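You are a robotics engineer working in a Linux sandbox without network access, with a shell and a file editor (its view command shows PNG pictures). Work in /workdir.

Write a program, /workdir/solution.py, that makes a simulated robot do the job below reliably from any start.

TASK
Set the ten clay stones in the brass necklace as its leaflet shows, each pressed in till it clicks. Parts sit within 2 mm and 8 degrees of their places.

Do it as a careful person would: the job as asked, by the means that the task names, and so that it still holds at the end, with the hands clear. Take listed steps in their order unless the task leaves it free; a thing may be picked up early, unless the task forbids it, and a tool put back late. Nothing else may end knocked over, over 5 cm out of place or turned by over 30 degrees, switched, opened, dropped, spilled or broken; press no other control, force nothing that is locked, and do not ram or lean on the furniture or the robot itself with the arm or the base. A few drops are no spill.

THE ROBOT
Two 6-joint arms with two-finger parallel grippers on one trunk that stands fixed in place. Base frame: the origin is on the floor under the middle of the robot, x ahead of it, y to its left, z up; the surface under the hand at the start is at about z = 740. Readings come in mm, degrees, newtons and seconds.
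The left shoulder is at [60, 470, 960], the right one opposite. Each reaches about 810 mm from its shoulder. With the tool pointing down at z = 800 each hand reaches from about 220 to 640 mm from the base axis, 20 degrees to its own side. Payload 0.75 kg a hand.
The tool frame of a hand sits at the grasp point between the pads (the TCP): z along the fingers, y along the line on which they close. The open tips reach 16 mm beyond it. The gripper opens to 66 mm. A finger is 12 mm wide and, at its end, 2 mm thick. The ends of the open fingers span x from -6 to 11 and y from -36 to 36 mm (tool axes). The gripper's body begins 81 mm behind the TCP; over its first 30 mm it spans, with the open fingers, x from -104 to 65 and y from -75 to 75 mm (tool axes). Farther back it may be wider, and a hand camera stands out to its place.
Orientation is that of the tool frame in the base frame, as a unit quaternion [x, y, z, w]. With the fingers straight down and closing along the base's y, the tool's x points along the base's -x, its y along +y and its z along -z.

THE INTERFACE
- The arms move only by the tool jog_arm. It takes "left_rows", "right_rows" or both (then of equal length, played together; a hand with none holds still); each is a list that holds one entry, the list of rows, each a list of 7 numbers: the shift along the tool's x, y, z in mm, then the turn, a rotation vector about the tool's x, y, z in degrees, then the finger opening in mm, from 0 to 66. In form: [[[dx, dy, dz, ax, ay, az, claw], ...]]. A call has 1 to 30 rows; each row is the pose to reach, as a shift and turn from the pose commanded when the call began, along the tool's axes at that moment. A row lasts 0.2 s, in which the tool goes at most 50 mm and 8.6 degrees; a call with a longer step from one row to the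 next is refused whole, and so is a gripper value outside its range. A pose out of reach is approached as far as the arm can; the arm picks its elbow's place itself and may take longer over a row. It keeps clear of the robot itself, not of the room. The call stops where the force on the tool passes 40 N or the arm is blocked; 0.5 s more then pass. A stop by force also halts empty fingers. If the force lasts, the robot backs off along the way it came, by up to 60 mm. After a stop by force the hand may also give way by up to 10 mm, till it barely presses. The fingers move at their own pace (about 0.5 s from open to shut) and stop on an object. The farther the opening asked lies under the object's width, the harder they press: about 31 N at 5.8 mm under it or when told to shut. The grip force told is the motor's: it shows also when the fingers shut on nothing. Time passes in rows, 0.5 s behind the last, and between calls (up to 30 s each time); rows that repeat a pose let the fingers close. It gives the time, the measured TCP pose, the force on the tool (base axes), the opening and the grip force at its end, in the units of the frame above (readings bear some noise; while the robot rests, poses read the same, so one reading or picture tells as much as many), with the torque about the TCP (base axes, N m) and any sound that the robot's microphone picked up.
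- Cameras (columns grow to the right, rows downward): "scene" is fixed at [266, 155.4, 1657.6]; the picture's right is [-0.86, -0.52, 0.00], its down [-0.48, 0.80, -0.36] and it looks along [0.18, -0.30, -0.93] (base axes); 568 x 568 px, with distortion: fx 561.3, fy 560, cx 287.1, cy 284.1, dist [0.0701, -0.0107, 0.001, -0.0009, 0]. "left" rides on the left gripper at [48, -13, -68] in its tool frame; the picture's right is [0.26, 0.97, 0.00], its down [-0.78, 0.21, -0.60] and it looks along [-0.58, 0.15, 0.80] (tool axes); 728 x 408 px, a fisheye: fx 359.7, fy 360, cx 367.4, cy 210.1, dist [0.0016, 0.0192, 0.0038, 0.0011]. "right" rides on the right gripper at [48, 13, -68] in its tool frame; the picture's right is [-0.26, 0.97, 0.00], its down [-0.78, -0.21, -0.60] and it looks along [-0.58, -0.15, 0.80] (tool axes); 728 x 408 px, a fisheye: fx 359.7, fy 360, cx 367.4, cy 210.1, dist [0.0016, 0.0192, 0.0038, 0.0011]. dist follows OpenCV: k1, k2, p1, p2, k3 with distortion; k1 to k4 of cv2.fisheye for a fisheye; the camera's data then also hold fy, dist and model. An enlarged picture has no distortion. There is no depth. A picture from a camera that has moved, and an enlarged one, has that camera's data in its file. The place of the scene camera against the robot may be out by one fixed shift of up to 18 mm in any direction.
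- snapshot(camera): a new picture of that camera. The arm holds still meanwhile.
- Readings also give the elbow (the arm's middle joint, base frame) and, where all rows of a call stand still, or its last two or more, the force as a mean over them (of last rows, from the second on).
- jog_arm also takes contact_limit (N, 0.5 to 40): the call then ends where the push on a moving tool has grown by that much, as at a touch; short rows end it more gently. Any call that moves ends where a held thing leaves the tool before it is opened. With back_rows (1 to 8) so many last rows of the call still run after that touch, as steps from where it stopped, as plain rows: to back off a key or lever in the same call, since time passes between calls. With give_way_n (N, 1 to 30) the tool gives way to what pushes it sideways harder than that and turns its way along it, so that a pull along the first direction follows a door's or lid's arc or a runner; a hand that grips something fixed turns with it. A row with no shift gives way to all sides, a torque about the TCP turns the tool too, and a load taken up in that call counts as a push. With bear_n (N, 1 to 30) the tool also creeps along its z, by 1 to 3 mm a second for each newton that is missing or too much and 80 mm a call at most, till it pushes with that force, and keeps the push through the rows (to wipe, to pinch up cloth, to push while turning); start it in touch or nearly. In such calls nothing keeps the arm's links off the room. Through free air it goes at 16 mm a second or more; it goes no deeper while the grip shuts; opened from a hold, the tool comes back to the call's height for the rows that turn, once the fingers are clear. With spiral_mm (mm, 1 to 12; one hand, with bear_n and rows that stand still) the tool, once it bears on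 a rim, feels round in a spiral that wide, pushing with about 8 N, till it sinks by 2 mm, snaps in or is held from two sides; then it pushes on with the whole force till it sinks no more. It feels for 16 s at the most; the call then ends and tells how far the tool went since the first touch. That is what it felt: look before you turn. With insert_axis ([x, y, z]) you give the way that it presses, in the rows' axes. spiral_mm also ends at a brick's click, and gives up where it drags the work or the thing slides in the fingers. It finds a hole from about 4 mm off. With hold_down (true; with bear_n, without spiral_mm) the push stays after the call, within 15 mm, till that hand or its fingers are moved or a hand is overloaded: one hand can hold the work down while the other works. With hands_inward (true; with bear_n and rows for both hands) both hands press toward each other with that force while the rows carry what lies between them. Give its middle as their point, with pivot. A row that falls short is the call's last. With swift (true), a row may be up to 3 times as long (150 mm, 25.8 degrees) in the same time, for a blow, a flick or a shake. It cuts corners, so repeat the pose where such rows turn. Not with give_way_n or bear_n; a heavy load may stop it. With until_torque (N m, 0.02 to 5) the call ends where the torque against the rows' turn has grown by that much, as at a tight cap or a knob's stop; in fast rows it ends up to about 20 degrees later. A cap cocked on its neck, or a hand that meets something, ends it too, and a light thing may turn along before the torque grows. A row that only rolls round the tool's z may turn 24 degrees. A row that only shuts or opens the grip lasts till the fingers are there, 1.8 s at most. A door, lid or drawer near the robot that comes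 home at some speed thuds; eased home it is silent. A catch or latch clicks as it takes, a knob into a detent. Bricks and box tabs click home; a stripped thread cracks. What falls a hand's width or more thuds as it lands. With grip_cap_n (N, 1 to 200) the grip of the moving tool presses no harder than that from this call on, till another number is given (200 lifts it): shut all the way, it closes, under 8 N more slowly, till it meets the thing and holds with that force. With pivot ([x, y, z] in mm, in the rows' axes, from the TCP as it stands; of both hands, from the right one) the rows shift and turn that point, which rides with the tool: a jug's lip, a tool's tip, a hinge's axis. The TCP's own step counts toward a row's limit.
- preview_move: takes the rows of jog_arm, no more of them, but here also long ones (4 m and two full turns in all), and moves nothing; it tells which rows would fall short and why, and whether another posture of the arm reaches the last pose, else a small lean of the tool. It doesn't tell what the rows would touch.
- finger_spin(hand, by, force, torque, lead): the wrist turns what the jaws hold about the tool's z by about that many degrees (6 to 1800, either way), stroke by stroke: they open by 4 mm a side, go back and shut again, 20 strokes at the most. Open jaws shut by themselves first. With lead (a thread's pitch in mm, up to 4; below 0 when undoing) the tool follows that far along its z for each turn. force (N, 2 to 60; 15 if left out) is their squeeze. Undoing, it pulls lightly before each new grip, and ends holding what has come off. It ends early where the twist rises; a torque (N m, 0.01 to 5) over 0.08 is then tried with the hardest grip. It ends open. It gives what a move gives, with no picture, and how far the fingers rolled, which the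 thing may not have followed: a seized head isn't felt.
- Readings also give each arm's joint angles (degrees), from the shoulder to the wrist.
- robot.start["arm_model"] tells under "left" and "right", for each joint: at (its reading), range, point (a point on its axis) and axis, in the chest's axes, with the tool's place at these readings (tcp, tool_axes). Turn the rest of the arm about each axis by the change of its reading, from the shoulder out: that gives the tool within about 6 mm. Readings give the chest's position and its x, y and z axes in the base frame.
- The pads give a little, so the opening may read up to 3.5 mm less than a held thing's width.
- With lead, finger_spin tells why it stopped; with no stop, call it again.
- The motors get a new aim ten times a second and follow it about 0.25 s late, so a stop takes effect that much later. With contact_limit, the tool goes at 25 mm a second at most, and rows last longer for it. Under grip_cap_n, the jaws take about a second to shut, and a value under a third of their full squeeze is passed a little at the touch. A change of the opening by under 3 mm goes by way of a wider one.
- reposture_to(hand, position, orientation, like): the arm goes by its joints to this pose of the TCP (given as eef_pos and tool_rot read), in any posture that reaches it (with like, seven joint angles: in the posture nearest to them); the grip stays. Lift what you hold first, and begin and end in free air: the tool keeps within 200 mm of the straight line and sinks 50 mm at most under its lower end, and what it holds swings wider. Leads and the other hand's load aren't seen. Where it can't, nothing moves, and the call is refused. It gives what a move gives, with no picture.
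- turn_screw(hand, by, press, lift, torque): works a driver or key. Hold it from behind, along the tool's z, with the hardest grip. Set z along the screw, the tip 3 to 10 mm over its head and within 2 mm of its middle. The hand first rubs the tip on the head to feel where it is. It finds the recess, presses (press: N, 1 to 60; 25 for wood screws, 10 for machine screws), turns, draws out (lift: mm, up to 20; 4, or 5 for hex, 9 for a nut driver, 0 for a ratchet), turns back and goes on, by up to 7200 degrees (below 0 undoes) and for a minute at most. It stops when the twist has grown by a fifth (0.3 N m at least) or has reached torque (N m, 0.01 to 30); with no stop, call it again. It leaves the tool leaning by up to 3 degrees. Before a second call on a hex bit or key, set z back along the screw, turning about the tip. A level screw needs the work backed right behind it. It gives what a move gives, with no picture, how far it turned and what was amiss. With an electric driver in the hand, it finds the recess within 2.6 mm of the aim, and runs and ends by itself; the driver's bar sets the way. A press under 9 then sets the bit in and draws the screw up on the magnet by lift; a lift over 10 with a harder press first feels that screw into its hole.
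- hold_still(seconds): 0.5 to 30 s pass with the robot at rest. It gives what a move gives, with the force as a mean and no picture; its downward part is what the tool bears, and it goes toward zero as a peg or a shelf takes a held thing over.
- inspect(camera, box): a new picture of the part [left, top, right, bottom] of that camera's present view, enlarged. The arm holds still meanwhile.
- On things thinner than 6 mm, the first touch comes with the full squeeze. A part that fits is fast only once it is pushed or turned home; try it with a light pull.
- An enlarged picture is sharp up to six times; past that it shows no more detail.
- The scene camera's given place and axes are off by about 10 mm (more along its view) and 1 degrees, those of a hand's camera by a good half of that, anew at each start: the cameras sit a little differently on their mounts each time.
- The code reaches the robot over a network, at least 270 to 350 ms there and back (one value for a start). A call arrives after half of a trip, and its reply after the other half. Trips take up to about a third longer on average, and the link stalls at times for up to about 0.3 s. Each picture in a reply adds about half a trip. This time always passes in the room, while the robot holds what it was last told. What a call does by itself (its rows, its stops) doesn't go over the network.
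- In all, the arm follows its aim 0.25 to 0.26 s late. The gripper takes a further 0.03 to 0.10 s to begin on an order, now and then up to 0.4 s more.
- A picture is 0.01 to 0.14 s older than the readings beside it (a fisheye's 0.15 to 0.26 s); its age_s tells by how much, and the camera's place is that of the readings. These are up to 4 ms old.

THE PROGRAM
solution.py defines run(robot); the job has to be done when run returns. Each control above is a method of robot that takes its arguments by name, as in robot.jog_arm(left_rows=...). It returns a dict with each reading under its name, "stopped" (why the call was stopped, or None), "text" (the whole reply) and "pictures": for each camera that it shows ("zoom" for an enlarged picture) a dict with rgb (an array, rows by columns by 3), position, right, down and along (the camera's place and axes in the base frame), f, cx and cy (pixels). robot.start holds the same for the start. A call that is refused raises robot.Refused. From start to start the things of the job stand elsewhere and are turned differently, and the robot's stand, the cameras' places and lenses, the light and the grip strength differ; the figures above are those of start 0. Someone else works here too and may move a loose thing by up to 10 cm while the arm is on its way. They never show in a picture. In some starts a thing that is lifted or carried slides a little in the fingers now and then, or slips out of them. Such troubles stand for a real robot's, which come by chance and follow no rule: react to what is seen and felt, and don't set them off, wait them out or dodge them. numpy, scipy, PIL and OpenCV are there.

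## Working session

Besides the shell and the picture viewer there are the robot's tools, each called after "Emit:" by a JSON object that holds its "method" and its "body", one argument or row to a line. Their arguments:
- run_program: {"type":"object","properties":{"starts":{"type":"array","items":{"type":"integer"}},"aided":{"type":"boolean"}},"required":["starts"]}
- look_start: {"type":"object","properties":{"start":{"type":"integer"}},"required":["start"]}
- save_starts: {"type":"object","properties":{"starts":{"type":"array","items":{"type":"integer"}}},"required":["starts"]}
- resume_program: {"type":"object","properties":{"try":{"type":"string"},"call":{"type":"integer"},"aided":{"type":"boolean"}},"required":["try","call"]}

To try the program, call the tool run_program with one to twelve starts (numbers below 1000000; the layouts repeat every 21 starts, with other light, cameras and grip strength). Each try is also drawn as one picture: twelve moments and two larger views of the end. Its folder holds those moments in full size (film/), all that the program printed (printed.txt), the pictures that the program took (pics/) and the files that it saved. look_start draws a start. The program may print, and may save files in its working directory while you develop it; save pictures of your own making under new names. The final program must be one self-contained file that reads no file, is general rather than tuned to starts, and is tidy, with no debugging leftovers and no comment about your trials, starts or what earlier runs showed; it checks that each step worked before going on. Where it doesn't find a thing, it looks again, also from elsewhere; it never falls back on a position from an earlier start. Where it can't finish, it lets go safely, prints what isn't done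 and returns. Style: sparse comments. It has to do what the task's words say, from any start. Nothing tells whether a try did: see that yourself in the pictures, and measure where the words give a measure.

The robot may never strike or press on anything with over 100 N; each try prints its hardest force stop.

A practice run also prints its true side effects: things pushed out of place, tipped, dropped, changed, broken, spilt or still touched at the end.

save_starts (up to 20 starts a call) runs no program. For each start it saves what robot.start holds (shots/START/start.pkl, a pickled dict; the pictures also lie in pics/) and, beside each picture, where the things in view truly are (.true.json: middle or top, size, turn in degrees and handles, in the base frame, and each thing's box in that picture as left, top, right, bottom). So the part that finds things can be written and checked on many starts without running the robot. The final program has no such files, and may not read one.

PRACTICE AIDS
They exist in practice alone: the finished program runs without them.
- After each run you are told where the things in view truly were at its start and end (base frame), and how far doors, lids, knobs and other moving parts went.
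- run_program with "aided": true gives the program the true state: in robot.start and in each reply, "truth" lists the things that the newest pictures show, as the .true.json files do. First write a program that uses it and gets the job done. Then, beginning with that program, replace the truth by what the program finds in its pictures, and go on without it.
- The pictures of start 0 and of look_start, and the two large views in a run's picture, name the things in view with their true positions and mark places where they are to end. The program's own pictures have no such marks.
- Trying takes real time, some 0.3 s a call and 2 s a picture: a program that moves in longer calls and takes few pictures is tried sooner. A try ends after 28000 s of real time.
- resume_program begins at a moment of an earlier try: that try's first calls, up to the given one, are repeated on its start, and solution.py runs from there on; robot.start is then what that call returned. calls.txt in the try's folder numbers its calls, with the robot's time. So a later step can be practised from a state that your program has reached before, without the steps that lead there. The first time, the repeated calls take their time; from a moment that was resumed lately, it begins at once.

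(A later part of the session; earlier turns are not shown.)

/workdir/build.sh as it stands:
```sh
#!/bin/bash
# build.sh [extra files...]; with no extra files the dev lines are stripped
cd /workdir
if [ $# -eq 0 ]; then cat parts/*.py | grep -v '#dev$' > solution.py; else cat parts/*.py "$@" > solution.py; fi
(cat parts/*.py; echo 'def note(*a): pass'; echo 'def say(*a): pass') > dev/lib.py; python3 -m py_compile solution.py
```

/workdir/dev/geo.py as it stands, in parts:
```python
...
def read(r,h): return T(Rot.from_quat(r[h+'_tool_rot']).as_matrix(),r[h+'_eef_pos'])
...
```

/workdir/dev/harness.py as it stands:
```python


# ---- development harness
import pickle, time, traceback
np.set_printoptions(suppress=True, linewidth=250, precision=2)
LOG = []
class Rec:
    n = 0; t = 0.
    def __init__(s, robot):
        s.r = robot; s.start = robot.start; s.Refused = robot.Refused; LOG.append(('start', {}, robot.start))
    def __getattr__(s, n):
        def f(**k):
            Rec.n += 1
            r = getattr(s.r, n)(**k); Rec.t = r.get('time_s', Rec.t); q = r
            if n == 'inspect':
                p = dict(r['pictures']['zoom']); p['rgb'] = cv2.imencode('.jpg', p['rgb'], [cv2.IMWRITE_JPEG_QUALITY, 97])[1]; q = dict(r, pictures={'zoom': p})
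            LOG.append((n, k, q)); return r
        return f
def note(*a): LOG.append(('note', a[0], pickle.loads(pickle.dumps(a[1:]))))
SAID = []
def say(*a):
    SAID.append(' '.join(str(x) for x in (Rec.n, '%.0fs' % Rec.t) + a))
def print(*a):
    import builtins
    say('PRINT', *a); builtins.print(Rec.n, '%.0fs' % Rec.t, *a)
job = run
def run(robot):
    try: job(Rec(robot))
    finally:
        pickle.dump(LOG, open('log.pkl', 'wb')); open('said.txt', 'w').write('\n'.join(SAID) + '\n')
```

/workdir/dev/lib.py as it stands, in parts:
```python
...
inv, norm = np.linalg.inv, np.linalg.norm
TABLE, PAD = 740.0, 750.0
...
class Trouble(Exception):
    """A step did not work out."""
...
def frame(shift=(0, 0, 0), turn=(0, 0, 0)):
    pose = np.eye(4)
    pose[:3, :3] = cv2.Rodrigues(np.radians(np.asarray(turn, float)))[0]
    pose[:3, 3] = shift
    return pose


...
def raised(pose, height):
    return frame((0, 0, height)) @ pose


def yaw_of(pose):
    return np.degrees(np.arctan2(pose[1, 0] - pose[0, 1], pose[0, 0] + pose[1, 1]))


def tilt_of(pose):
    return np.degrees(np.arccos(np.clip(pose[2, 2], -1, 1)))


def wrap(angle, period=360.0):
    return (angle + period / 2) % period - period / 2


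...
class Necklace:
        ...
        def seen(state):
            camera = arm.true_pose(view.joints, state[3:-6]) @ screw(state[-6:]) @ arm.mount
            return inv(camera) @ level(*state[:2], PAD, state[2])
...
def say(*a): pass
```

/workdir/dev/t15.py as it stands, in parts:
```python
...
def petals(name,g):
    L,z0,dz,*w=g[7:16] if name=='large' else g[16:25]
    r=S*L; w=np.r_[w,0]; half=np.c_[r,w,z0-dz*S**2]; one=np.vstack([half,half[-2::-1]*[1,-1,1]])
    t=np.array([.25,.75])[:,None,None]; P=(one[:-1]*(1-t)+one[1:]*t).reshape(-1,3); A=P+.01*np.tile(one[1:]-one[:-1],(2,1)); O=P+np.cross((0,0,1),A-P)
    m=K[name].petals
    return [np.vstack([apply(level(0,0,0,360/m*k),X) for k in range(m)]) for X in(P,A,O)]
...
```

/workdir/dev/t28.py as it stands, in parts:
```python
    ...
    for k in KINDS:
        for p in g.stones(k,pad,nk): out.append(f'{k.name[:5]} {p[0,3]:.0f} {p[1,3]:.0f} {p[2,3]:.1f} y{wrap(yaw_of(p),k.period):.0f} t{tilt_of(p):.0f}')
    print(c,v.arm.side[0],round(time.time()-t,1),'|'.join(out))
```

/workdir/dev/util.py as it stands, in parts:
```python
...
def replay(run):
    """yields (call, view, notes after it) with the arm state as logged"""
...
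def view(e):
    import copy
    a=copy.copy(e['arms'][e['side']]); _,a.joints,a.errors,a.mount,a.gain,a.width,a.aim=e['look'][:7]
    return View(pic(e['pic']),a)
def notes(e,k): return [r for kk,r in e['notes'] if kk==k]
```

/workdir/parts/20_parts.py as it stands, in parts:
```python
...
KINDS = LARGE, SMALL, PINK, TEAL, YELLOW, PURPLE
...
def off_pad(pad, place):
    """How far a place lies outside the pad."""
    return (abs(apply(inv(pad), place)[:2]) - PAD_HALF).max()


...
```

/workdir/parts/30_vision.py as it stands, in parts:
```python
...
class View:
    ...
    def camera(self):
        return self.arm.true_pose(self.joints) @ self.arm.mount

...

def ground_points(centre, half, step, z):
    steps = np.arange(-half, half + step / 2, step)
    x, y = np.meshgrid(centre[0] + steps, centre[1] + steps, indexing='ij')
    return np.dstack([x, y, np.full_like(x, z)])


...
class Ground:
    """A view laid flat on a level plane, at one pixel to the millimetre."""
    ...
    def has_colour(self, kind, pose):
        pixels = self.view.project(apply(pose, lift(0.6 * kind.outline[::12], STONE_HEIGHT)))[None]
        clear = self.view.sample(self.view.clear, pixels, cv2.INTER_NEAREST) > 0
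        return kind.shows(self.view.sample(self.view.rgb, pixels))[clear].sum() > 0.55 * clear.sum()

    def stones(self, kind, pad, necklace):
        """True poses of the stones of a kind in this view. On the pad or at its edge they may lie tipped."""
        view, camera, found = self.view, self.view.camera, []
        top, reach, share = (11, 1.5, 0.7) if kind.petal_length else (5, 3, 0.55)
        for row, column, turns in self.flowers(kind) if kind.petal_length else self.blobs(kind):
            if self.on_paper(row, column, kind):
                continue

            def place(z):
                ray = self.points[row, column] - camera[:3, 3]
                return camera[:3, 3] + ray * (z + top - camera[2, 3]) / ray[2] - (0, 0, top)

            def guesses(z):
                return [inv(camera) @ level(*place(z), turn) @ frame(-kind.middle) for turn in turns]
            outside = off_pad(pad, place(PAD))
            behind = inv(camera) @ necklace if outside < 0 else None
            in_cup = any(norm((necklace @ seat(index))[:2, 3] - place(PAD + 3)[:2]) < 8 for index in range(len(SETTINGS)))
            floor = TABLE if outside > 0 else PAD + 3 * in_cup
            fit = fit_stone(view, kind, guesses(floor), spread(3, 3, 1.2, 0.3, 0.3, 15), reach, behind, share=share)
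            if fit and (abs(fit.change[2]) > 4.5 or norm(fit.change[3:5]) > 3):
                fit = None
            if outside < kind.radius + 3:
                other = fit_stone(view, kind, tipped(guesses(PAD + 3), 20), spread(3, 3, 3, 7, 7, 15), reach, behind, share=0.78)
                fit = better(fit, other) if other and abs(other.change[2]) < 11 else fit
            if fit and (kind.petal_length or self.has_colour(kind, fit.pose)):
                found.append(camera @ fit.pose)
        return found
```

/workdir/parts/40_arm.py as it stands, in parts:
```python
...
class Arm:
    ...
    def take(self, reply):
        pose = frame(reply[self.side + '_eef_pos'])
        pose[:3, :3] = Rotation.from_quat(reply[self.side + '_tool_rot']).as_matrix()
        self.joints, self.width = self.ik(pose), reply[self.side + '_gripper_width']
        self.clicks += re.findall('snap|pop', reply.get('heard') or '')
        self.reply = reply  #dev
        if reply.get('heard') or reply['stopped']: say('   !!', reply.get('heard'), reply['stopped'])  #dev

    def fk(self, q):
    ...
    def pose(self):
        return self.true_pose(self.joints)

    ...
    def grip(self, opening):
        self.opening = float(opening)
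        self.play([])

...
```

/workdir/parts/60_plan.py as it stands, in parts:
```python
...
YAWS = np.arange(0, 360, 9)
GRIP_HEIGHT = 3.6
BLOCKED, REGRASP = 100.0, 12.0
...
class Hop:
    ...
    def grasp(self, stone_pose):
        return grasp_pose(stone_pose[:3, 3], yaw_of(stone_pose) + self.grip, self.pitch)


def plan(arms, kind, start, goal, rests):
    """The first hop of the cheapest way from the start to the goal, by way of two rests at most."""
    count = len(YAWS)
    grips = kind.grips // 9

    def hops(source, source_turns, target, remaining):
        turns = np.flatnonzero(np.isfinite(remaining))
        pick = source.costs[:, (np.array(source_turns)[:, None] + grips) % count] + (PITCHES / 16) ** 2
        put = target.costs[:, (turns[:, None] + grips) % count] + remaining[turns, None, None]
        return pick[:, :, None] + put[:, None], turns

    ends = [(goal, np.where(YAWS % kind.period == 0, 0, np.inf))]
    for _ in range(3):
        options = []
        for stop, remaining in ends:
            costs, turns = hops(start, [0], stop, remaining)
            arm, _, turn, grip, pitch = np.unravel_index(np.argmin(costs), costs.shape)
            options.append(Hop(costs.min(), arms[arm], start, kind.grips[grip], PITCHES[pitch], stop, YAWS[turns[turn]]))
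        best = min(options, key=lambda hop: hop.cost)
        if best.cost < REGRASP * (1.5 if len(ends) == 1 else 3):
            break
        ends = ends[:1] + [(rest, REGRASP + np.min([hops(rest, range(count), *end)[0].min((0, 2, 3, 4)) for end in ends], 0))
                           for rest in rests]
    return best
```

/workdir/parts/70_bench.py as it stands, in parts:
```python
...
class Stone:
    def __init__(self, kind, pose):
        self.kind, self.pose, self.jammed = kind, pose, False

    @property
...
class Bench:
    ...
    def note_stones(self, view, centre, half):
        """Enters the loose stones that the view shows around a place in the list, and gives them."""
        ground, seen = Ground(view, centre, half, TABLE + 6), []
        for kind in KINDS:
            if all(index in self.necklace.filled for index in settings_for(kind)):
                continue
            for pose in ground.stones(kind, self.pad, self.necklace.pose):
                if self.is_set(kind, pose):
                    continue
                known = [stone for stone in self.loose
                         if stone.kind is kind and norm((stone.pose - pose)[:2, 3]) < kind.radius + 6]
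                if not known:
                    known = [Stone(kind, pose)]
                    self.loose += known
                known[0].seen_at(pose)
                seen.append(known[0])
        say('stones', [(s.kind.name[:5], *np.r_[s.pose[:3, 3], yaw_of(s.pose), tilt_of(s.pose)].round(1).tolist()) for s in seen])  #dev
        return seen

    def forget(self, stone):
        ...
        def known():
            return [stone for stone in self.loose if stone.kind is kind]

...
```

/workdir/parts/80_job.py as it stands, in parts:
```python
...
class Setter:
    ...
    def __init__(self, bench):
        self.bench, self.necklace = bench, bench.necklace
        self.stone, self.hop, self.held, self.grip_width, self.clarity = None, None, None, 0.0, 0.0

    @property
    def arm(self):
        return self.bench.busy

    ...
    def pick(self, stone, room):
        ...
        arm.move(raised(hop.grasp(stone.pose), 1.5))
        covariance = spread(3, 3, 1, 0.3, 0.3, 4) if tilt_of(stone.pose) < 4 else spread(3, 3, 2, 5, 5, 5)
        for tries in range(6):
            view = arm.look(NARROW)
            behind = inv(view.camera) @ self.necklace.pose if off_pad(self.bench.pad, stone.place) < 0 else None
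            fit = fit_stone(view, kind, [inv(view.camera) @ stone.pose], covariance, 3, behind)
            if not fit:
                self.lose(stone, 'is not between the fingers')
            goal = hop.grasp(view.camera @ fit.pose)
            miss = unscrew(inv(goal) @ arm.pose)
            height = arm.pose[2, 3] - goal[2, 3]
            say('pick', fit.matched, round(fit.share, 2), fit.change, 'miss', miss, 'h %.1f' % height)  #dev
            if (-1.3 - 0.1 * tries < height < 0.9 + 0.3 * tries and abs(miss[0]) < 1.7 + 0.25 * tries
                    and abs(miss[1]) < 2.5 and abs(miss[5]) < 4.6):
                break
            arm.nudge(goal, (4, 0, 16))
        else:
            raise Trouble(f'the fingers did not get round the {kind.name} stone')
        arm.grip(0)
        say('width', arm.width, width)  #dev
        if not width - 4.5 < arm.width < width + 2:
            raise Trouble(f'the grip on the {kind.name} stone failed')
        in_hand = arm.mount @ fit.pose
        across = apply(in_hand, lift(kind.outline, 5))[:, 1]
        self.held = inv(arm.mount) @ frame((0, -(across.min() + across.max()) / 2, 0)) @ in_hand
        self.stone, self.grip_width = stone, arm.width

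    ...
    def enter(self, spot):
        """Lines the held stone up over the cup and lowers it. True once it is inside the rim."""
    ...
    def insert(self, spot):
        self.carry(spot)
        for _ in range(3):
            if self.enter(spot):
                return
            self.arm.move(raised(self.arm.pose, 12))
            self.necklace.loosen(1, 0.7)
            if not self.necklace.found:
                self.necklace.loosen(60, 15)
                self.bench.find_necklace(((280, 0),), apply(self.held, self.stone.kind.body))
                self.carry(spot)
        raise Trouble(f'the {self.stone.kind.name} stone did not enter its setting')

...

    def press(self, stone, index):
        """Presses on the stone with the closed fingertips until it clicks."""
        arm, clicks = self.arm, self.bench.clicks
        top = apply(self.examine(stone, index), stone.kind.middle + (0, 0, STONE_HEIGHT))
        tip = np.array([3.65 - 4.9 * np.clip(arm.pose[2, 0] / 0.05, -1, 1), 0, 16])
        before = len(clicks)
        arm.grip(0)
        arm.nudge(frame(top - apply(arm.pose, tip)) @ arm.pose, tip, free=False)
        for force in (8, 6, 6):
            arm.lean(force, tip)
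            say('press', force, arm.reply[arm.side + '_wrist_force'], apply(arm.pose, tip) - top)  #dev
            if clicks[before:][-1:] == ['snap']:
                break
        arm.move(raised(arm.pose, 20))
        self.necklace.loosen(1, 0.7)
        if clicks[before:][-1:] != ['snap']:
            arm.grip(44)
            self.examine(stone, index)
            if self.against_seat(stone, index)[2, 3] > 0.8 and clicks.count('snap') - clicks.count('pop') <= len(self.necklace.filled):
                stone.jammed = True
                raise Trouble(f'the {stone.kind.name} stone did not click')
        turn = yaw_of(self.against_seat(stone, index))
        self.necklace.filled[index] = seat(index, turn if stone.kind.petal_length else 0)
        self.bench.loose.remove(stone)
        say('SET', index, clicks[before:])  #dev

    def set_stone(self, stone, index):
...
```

View /workdir/v/a.png

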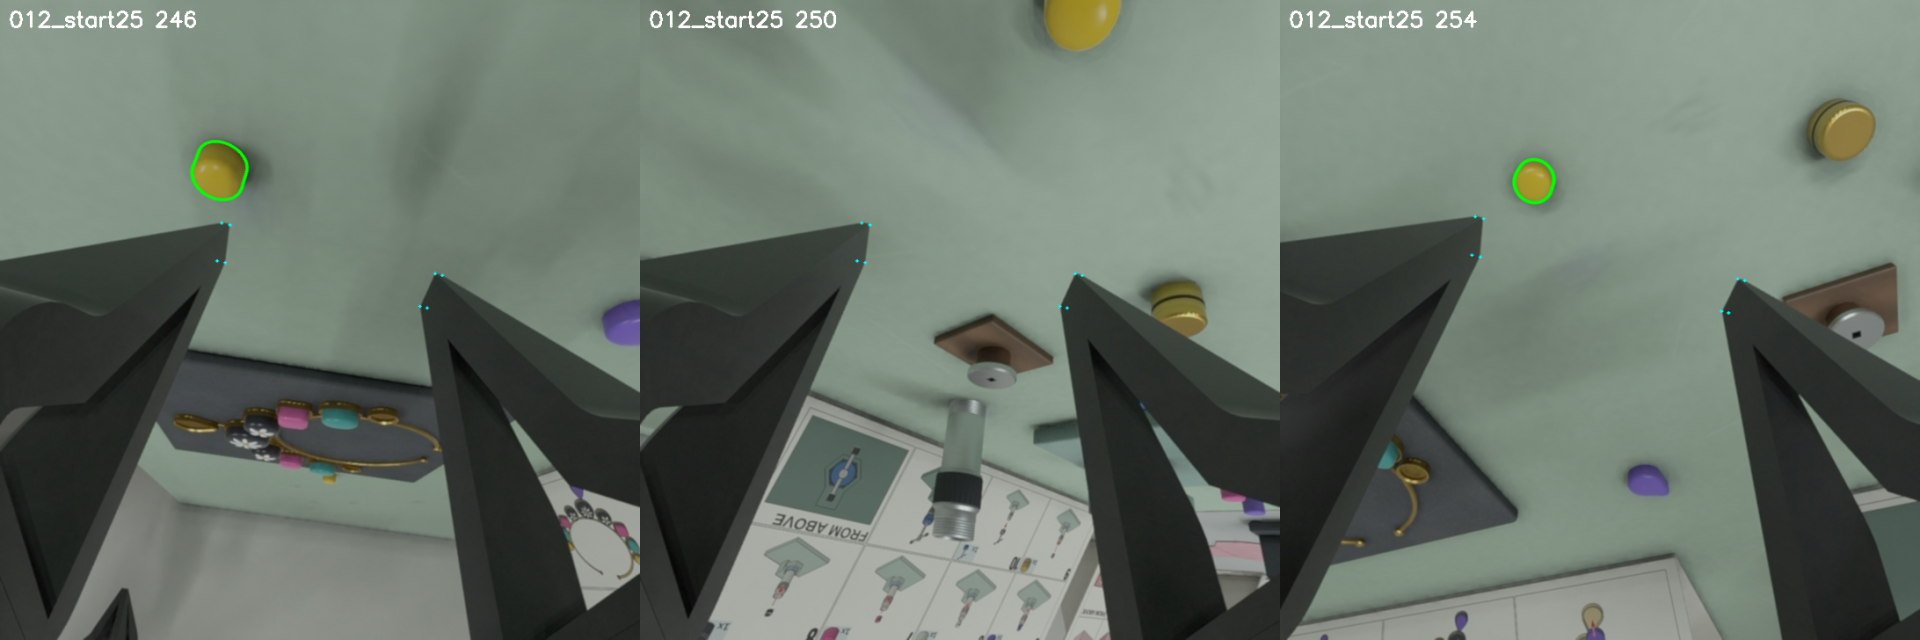

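```bash
cd /workdir && python3 - <<'E'
import re
def sub(f,a,b,n=1):
    s=open('parts/'+f).read(); assert s.count(a)>=1,(f,a); 
    if n==1: assert s.count(a)==1,(f,a,s.count(a))
    open('parts/'+f,'w').write(s.replace(a,b))
sub('30_vision.py','''def ground_points(''','''def on_floor(camera, pose, pad):
    """Draws a fitted stone nearer where it would lie under the table or the pad. A glossy rim makes it look too far."""
    place = (camera @ pose)[:3, 3]
    sunk = (PAD if off_pad(pad, place) < -3 else TABLE) - 0.6 - place[2]
    return frame(pose[:3, 3] * max(sunk, 0) / (place[2] - camera[2, 3])) @ pose


def ground_points(''')
sub('30_vision.py','''            if fit and (abs(fit.change[2]) > 4.5 or norm(fit.change[3:5]) > 3):''','''            if fit and not (-7 < fit.change[2] < 4.5 and norm(fit.change[3:5]) < 3):''')
sub('30_vision.py','''            if fit and (kind.petal_length or self.has_colour(kind, fit.pose)):
                found.append(camera @ fit.pose)''','''            if fit and (fit.matched > 0.55 * len(kind.petals[0]) if kind.petal_length else self.has_colour(kind, fit.pose)):
                found.append(camera @ on_floor(camera, fit.pose, pad))''')
sub('60_plan.py','GRIP_HEIGHT = 3.6','GRIP_HEIGHT = 4.0')
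sub('70_bench.py','''        self.kind, self.pose, self.jammed = kind, pose, False
''','''        self.kind, self.pose, self.jammed, self.grip_lift = kind, pose, False, 0.0
''')
sub('70_bench.py','''                seen.append(known[0])
''','''                seen.append(known[0])
        self.loose = [stone for stone in self.loose if stone in seen or all(
            norm((stone.place - other.place)[:2]) > 0.6 * (stone.kind.radius + other.kind.radius) for other in seen)]
''')
sub('80_job.py','''            goal = hop.grasp(view.camera @ fit.pose)
''','''            seen = on_floor(view.camera, fit.pose, self.bench.pad)
            goal = raised(hop.grasp(view.camera @ seen), stone.grip_lift)
''')
sub('80_job.py','''(-1.3 - 0.1 * tries < height < 0.9 + 0.3 * tries''','''(-1.0 - 0.1 * tries < height < 1.0 + 0.2 * tries''')
sub('80_job.py','in_hand = arm.mount @ fit.pose\n','in_hand = arm.mount @ seen\n')
sub('80_job.py','''        for _ in range(3):
            if self.enter(spot):''','''        for _ in range(2):
            if self.enter(spot):''')
sub('80_job.py','''        raise Trouble(f'the {self.stone.kind.name} stone did not enter its setting')''','''        self.stone.grip_lift = 1.2 - self.stone.grip_lift
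        raise Trouble(f'the {self.stone.kind.name} stone did not enter its setting')''')
sub('80_job.py','''        before = len(clicks)
        arm.grip(0)''','''        arm.grip(0)''')
sub('80_job.py','''            if clicks[before:][-1:] == ['snap']:
                break''','''            if self.clicked():
                break''')
sub('80_job.py','''        if clicks[before:][-1:] != ['snap']:''','''        if not self.clicked():''')
sub('80_job.py','''        say('SET', index, clicks[before:])  #dev
''','''        say('SET', index, clicks[self.heard:])  #dev
        self.heard = len(clicks)
''')
sub('80_job.py','''    def press(self, stone, index):''','''    def clicked(self):
        return self.bench.clicks[self.heard:][-1:] == ['snap']

    def press(self, stone, index):''')
sub('80_job.py','''None, None, None, 0.0, 0.0
''','''None, None, None, 0.0, 0.0
        self.heard = 0
''')
sub('40_arm.py','''        if reply.get('heard') or reply['stopped']: say('   !!', reply.get('heard'), reply['stopped'])  #dev
''','''        if reply.get('heard') or reply['stopped']: say('   !!', reply.get('heard'), reply['stopped'], reply['text'][:400] if reply['stopped'] else '')  #dev
''')
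E
grep -rh "commanded pose" runs/*/said.txt runs/*/printed.txt | head -5 | cut -c1-400; grep -rh '!!' runs/*/said.txt | sed 's/^[0-9]* [0-9]*s *//' | cut -c1-150| sort | uniq -c
```

```text
0 35 tip [ 412.5  -113.27  749.87  403.27 -116.55  749.69] read-true [1.84 0.54 0.56] 27 lag [0. 0. 0. 0. 0. 0.] F [-13.03, -14.2, 33.53] stopped in row 3 (right hand): the force on the tool passed its limit at 44 N (the readings are from after the stop); the commanded pose is now the measured one
-28 35 tip [ 419.9  -106.66  755.34  411.89 -109.51  750.45] read-true [ 1.34  0.51 -0.2 ] 220 lag [0. 0. 0. 0. 0. 0.] F [-18.12, -16.24, 33.11] stopped in row 3 (right hand): the force on the tool passed its limit at 40 N (the readings are from after the stop); the commanded pose is now the measured one
20 35 tip [ 390.19 -124.54  750.86  381.44 -127.58  754.07] read-true [ 0.21 -0.15 -0.26] 0 lag [0. 0. 0. 0. 0. 0.] F [-16.61, -16.82, 30.23] stopped in row 3 (right hand): the force on the tool passed its limit at 40 N (the readings are from after the stop); the commanded pose is now the measured one
     58 !! snap None
```

```bash
cd /workdir && grep -rhi "pop\b" runs/*/printed.txt runs/*/calls.txt | head -5 | cut -c1-300; grep -n "self.grip_lift\|grip_lift" parts/*; ./build.sh dev/harness.py && cd dev && python3 - <<'E'
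from util import *
L,V=replay('012_start19')
for c,e in V.items():
    if e['box'][0]!=160 or c<13 or 16<c<24 : continue
    v=view(e); N=notes(e,'neckfit')
    if N and N[0][2]>.6: nk=v.camera@N[0][0]; continue
    try: nk
    except NameError: continue
    ray=v.camera[:3,2]; ctr=v.camera[:3,3]+ray*(TABLE-v.camera[2,3])/ray[2]
    g=Ground(v,ctr,230,746); out=[]
    for k in KINDS:
        for p in g.stones(k,nk,nk): out.append(f'{k.name[:5]} {p[0,3]:.0f} {p[1,3]:.0f} {p[2,3]:.1f} y{wrap(yaw_of(p),k.period):.0f} t{tilt_of(p):.0f}')
    print(c,v.arm.side[0],'|'.join(out))
E
```

```text
F 4 39 rel [ 0.44  0.44  2.5  -0.68 -0.09  0.15] neck 197 0.82 [ 0.41 -0.04  0.24 -0.03 -0.06 -0.12] stone 175 [ 0.03  0.02 -0.04  0.04  0.04 -0.01] F [-9.6, -11.6, 9.0] ['heard: pop']
F 8 41 rel [ 0.24  0.26  2.45 -0.66 -0.01 -0.09] neck 188 0.79 [ 0.49  0.05  0.03 -0.   -0.06 -0.12] stone 177 [-0.03 -0.02  0.02 -0.1   0.15  0.03] F [-2.1, -3.2, 14.9] ['heard: pop']
87 rel [ 0.24 -0.19  2.19 -0.88  6.44 -0.6 ] neck 166 0.98 [-0.26 -0.22  0.13 -0.04  0.04 -0.33] stone 39 [-0.36  0.15  0.38  0.5  -0.5   0.02] F [-6.4, -4.4, 5.1] ['heard: pop']
127 rel [-0.21 -0.13  1.98 -0.45 -1.27 -0.88] neck 69 0.86 [-0.06  0.05  0.02 -0.01  0.01 -0.82] stone None None F [-3.7, -2.7, 9.0] ['heard: pop']
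parts/70_bench.py:10:        self.kind, self.pose, self.jammed, self.grip_lift = kind, pose, False, 0.0
parts/80_job.py:99:            goal = raised(hop.grasp(view.camera @ seen), stone.grip_lift)
parts/80_job.py:192:        self.stone.grip_lift = 1.2 - self.stone.grip_lift
32 r teal  320 -237 739.4 y50 t0|yello 488 -230 740.1 y0 t0
34 r large 405 -348 739.4 y-22 t0|small 465 -330 739.4 y8 t0|yello 489 -227 740.0 y-1 t0
37 r large 406 -348 739.4 y-22 t0|small 466 -330 739.4 y8 t0|yello 490 -227 740.1 y2 t0
40 r large 406 -348 739.4 y-22 t0|small 466 -330 739.4 y8 t0|yello 490 -227 740.1 y-0 t0
43 r large 406 -348 739.4 y-22 t0|small 466 -330 739.4 y8 t0|yello 490 -227 739.8 y4 t0
46 r large 406 -348 739.4 y-22 t0|small 466 -330 739.4 y8 t0|yello 490 -227 739.9 y4 t0
49 r large 406 -348 739.4 y-22 t0|small 466 -330 739.4 y8 t0|yello 490 -227 740.1 y1 t0
52 r large 406 -348 739.4 y-22 t0|small 465 -330 739.4 y8 t0|yello 489 -227 739.9 y-4 t0
55 r large 406 -348 739.4 y-22 t0|small 466 -330 739.4 y8 t0|yello 489 -227 740.2 y3 t0
```

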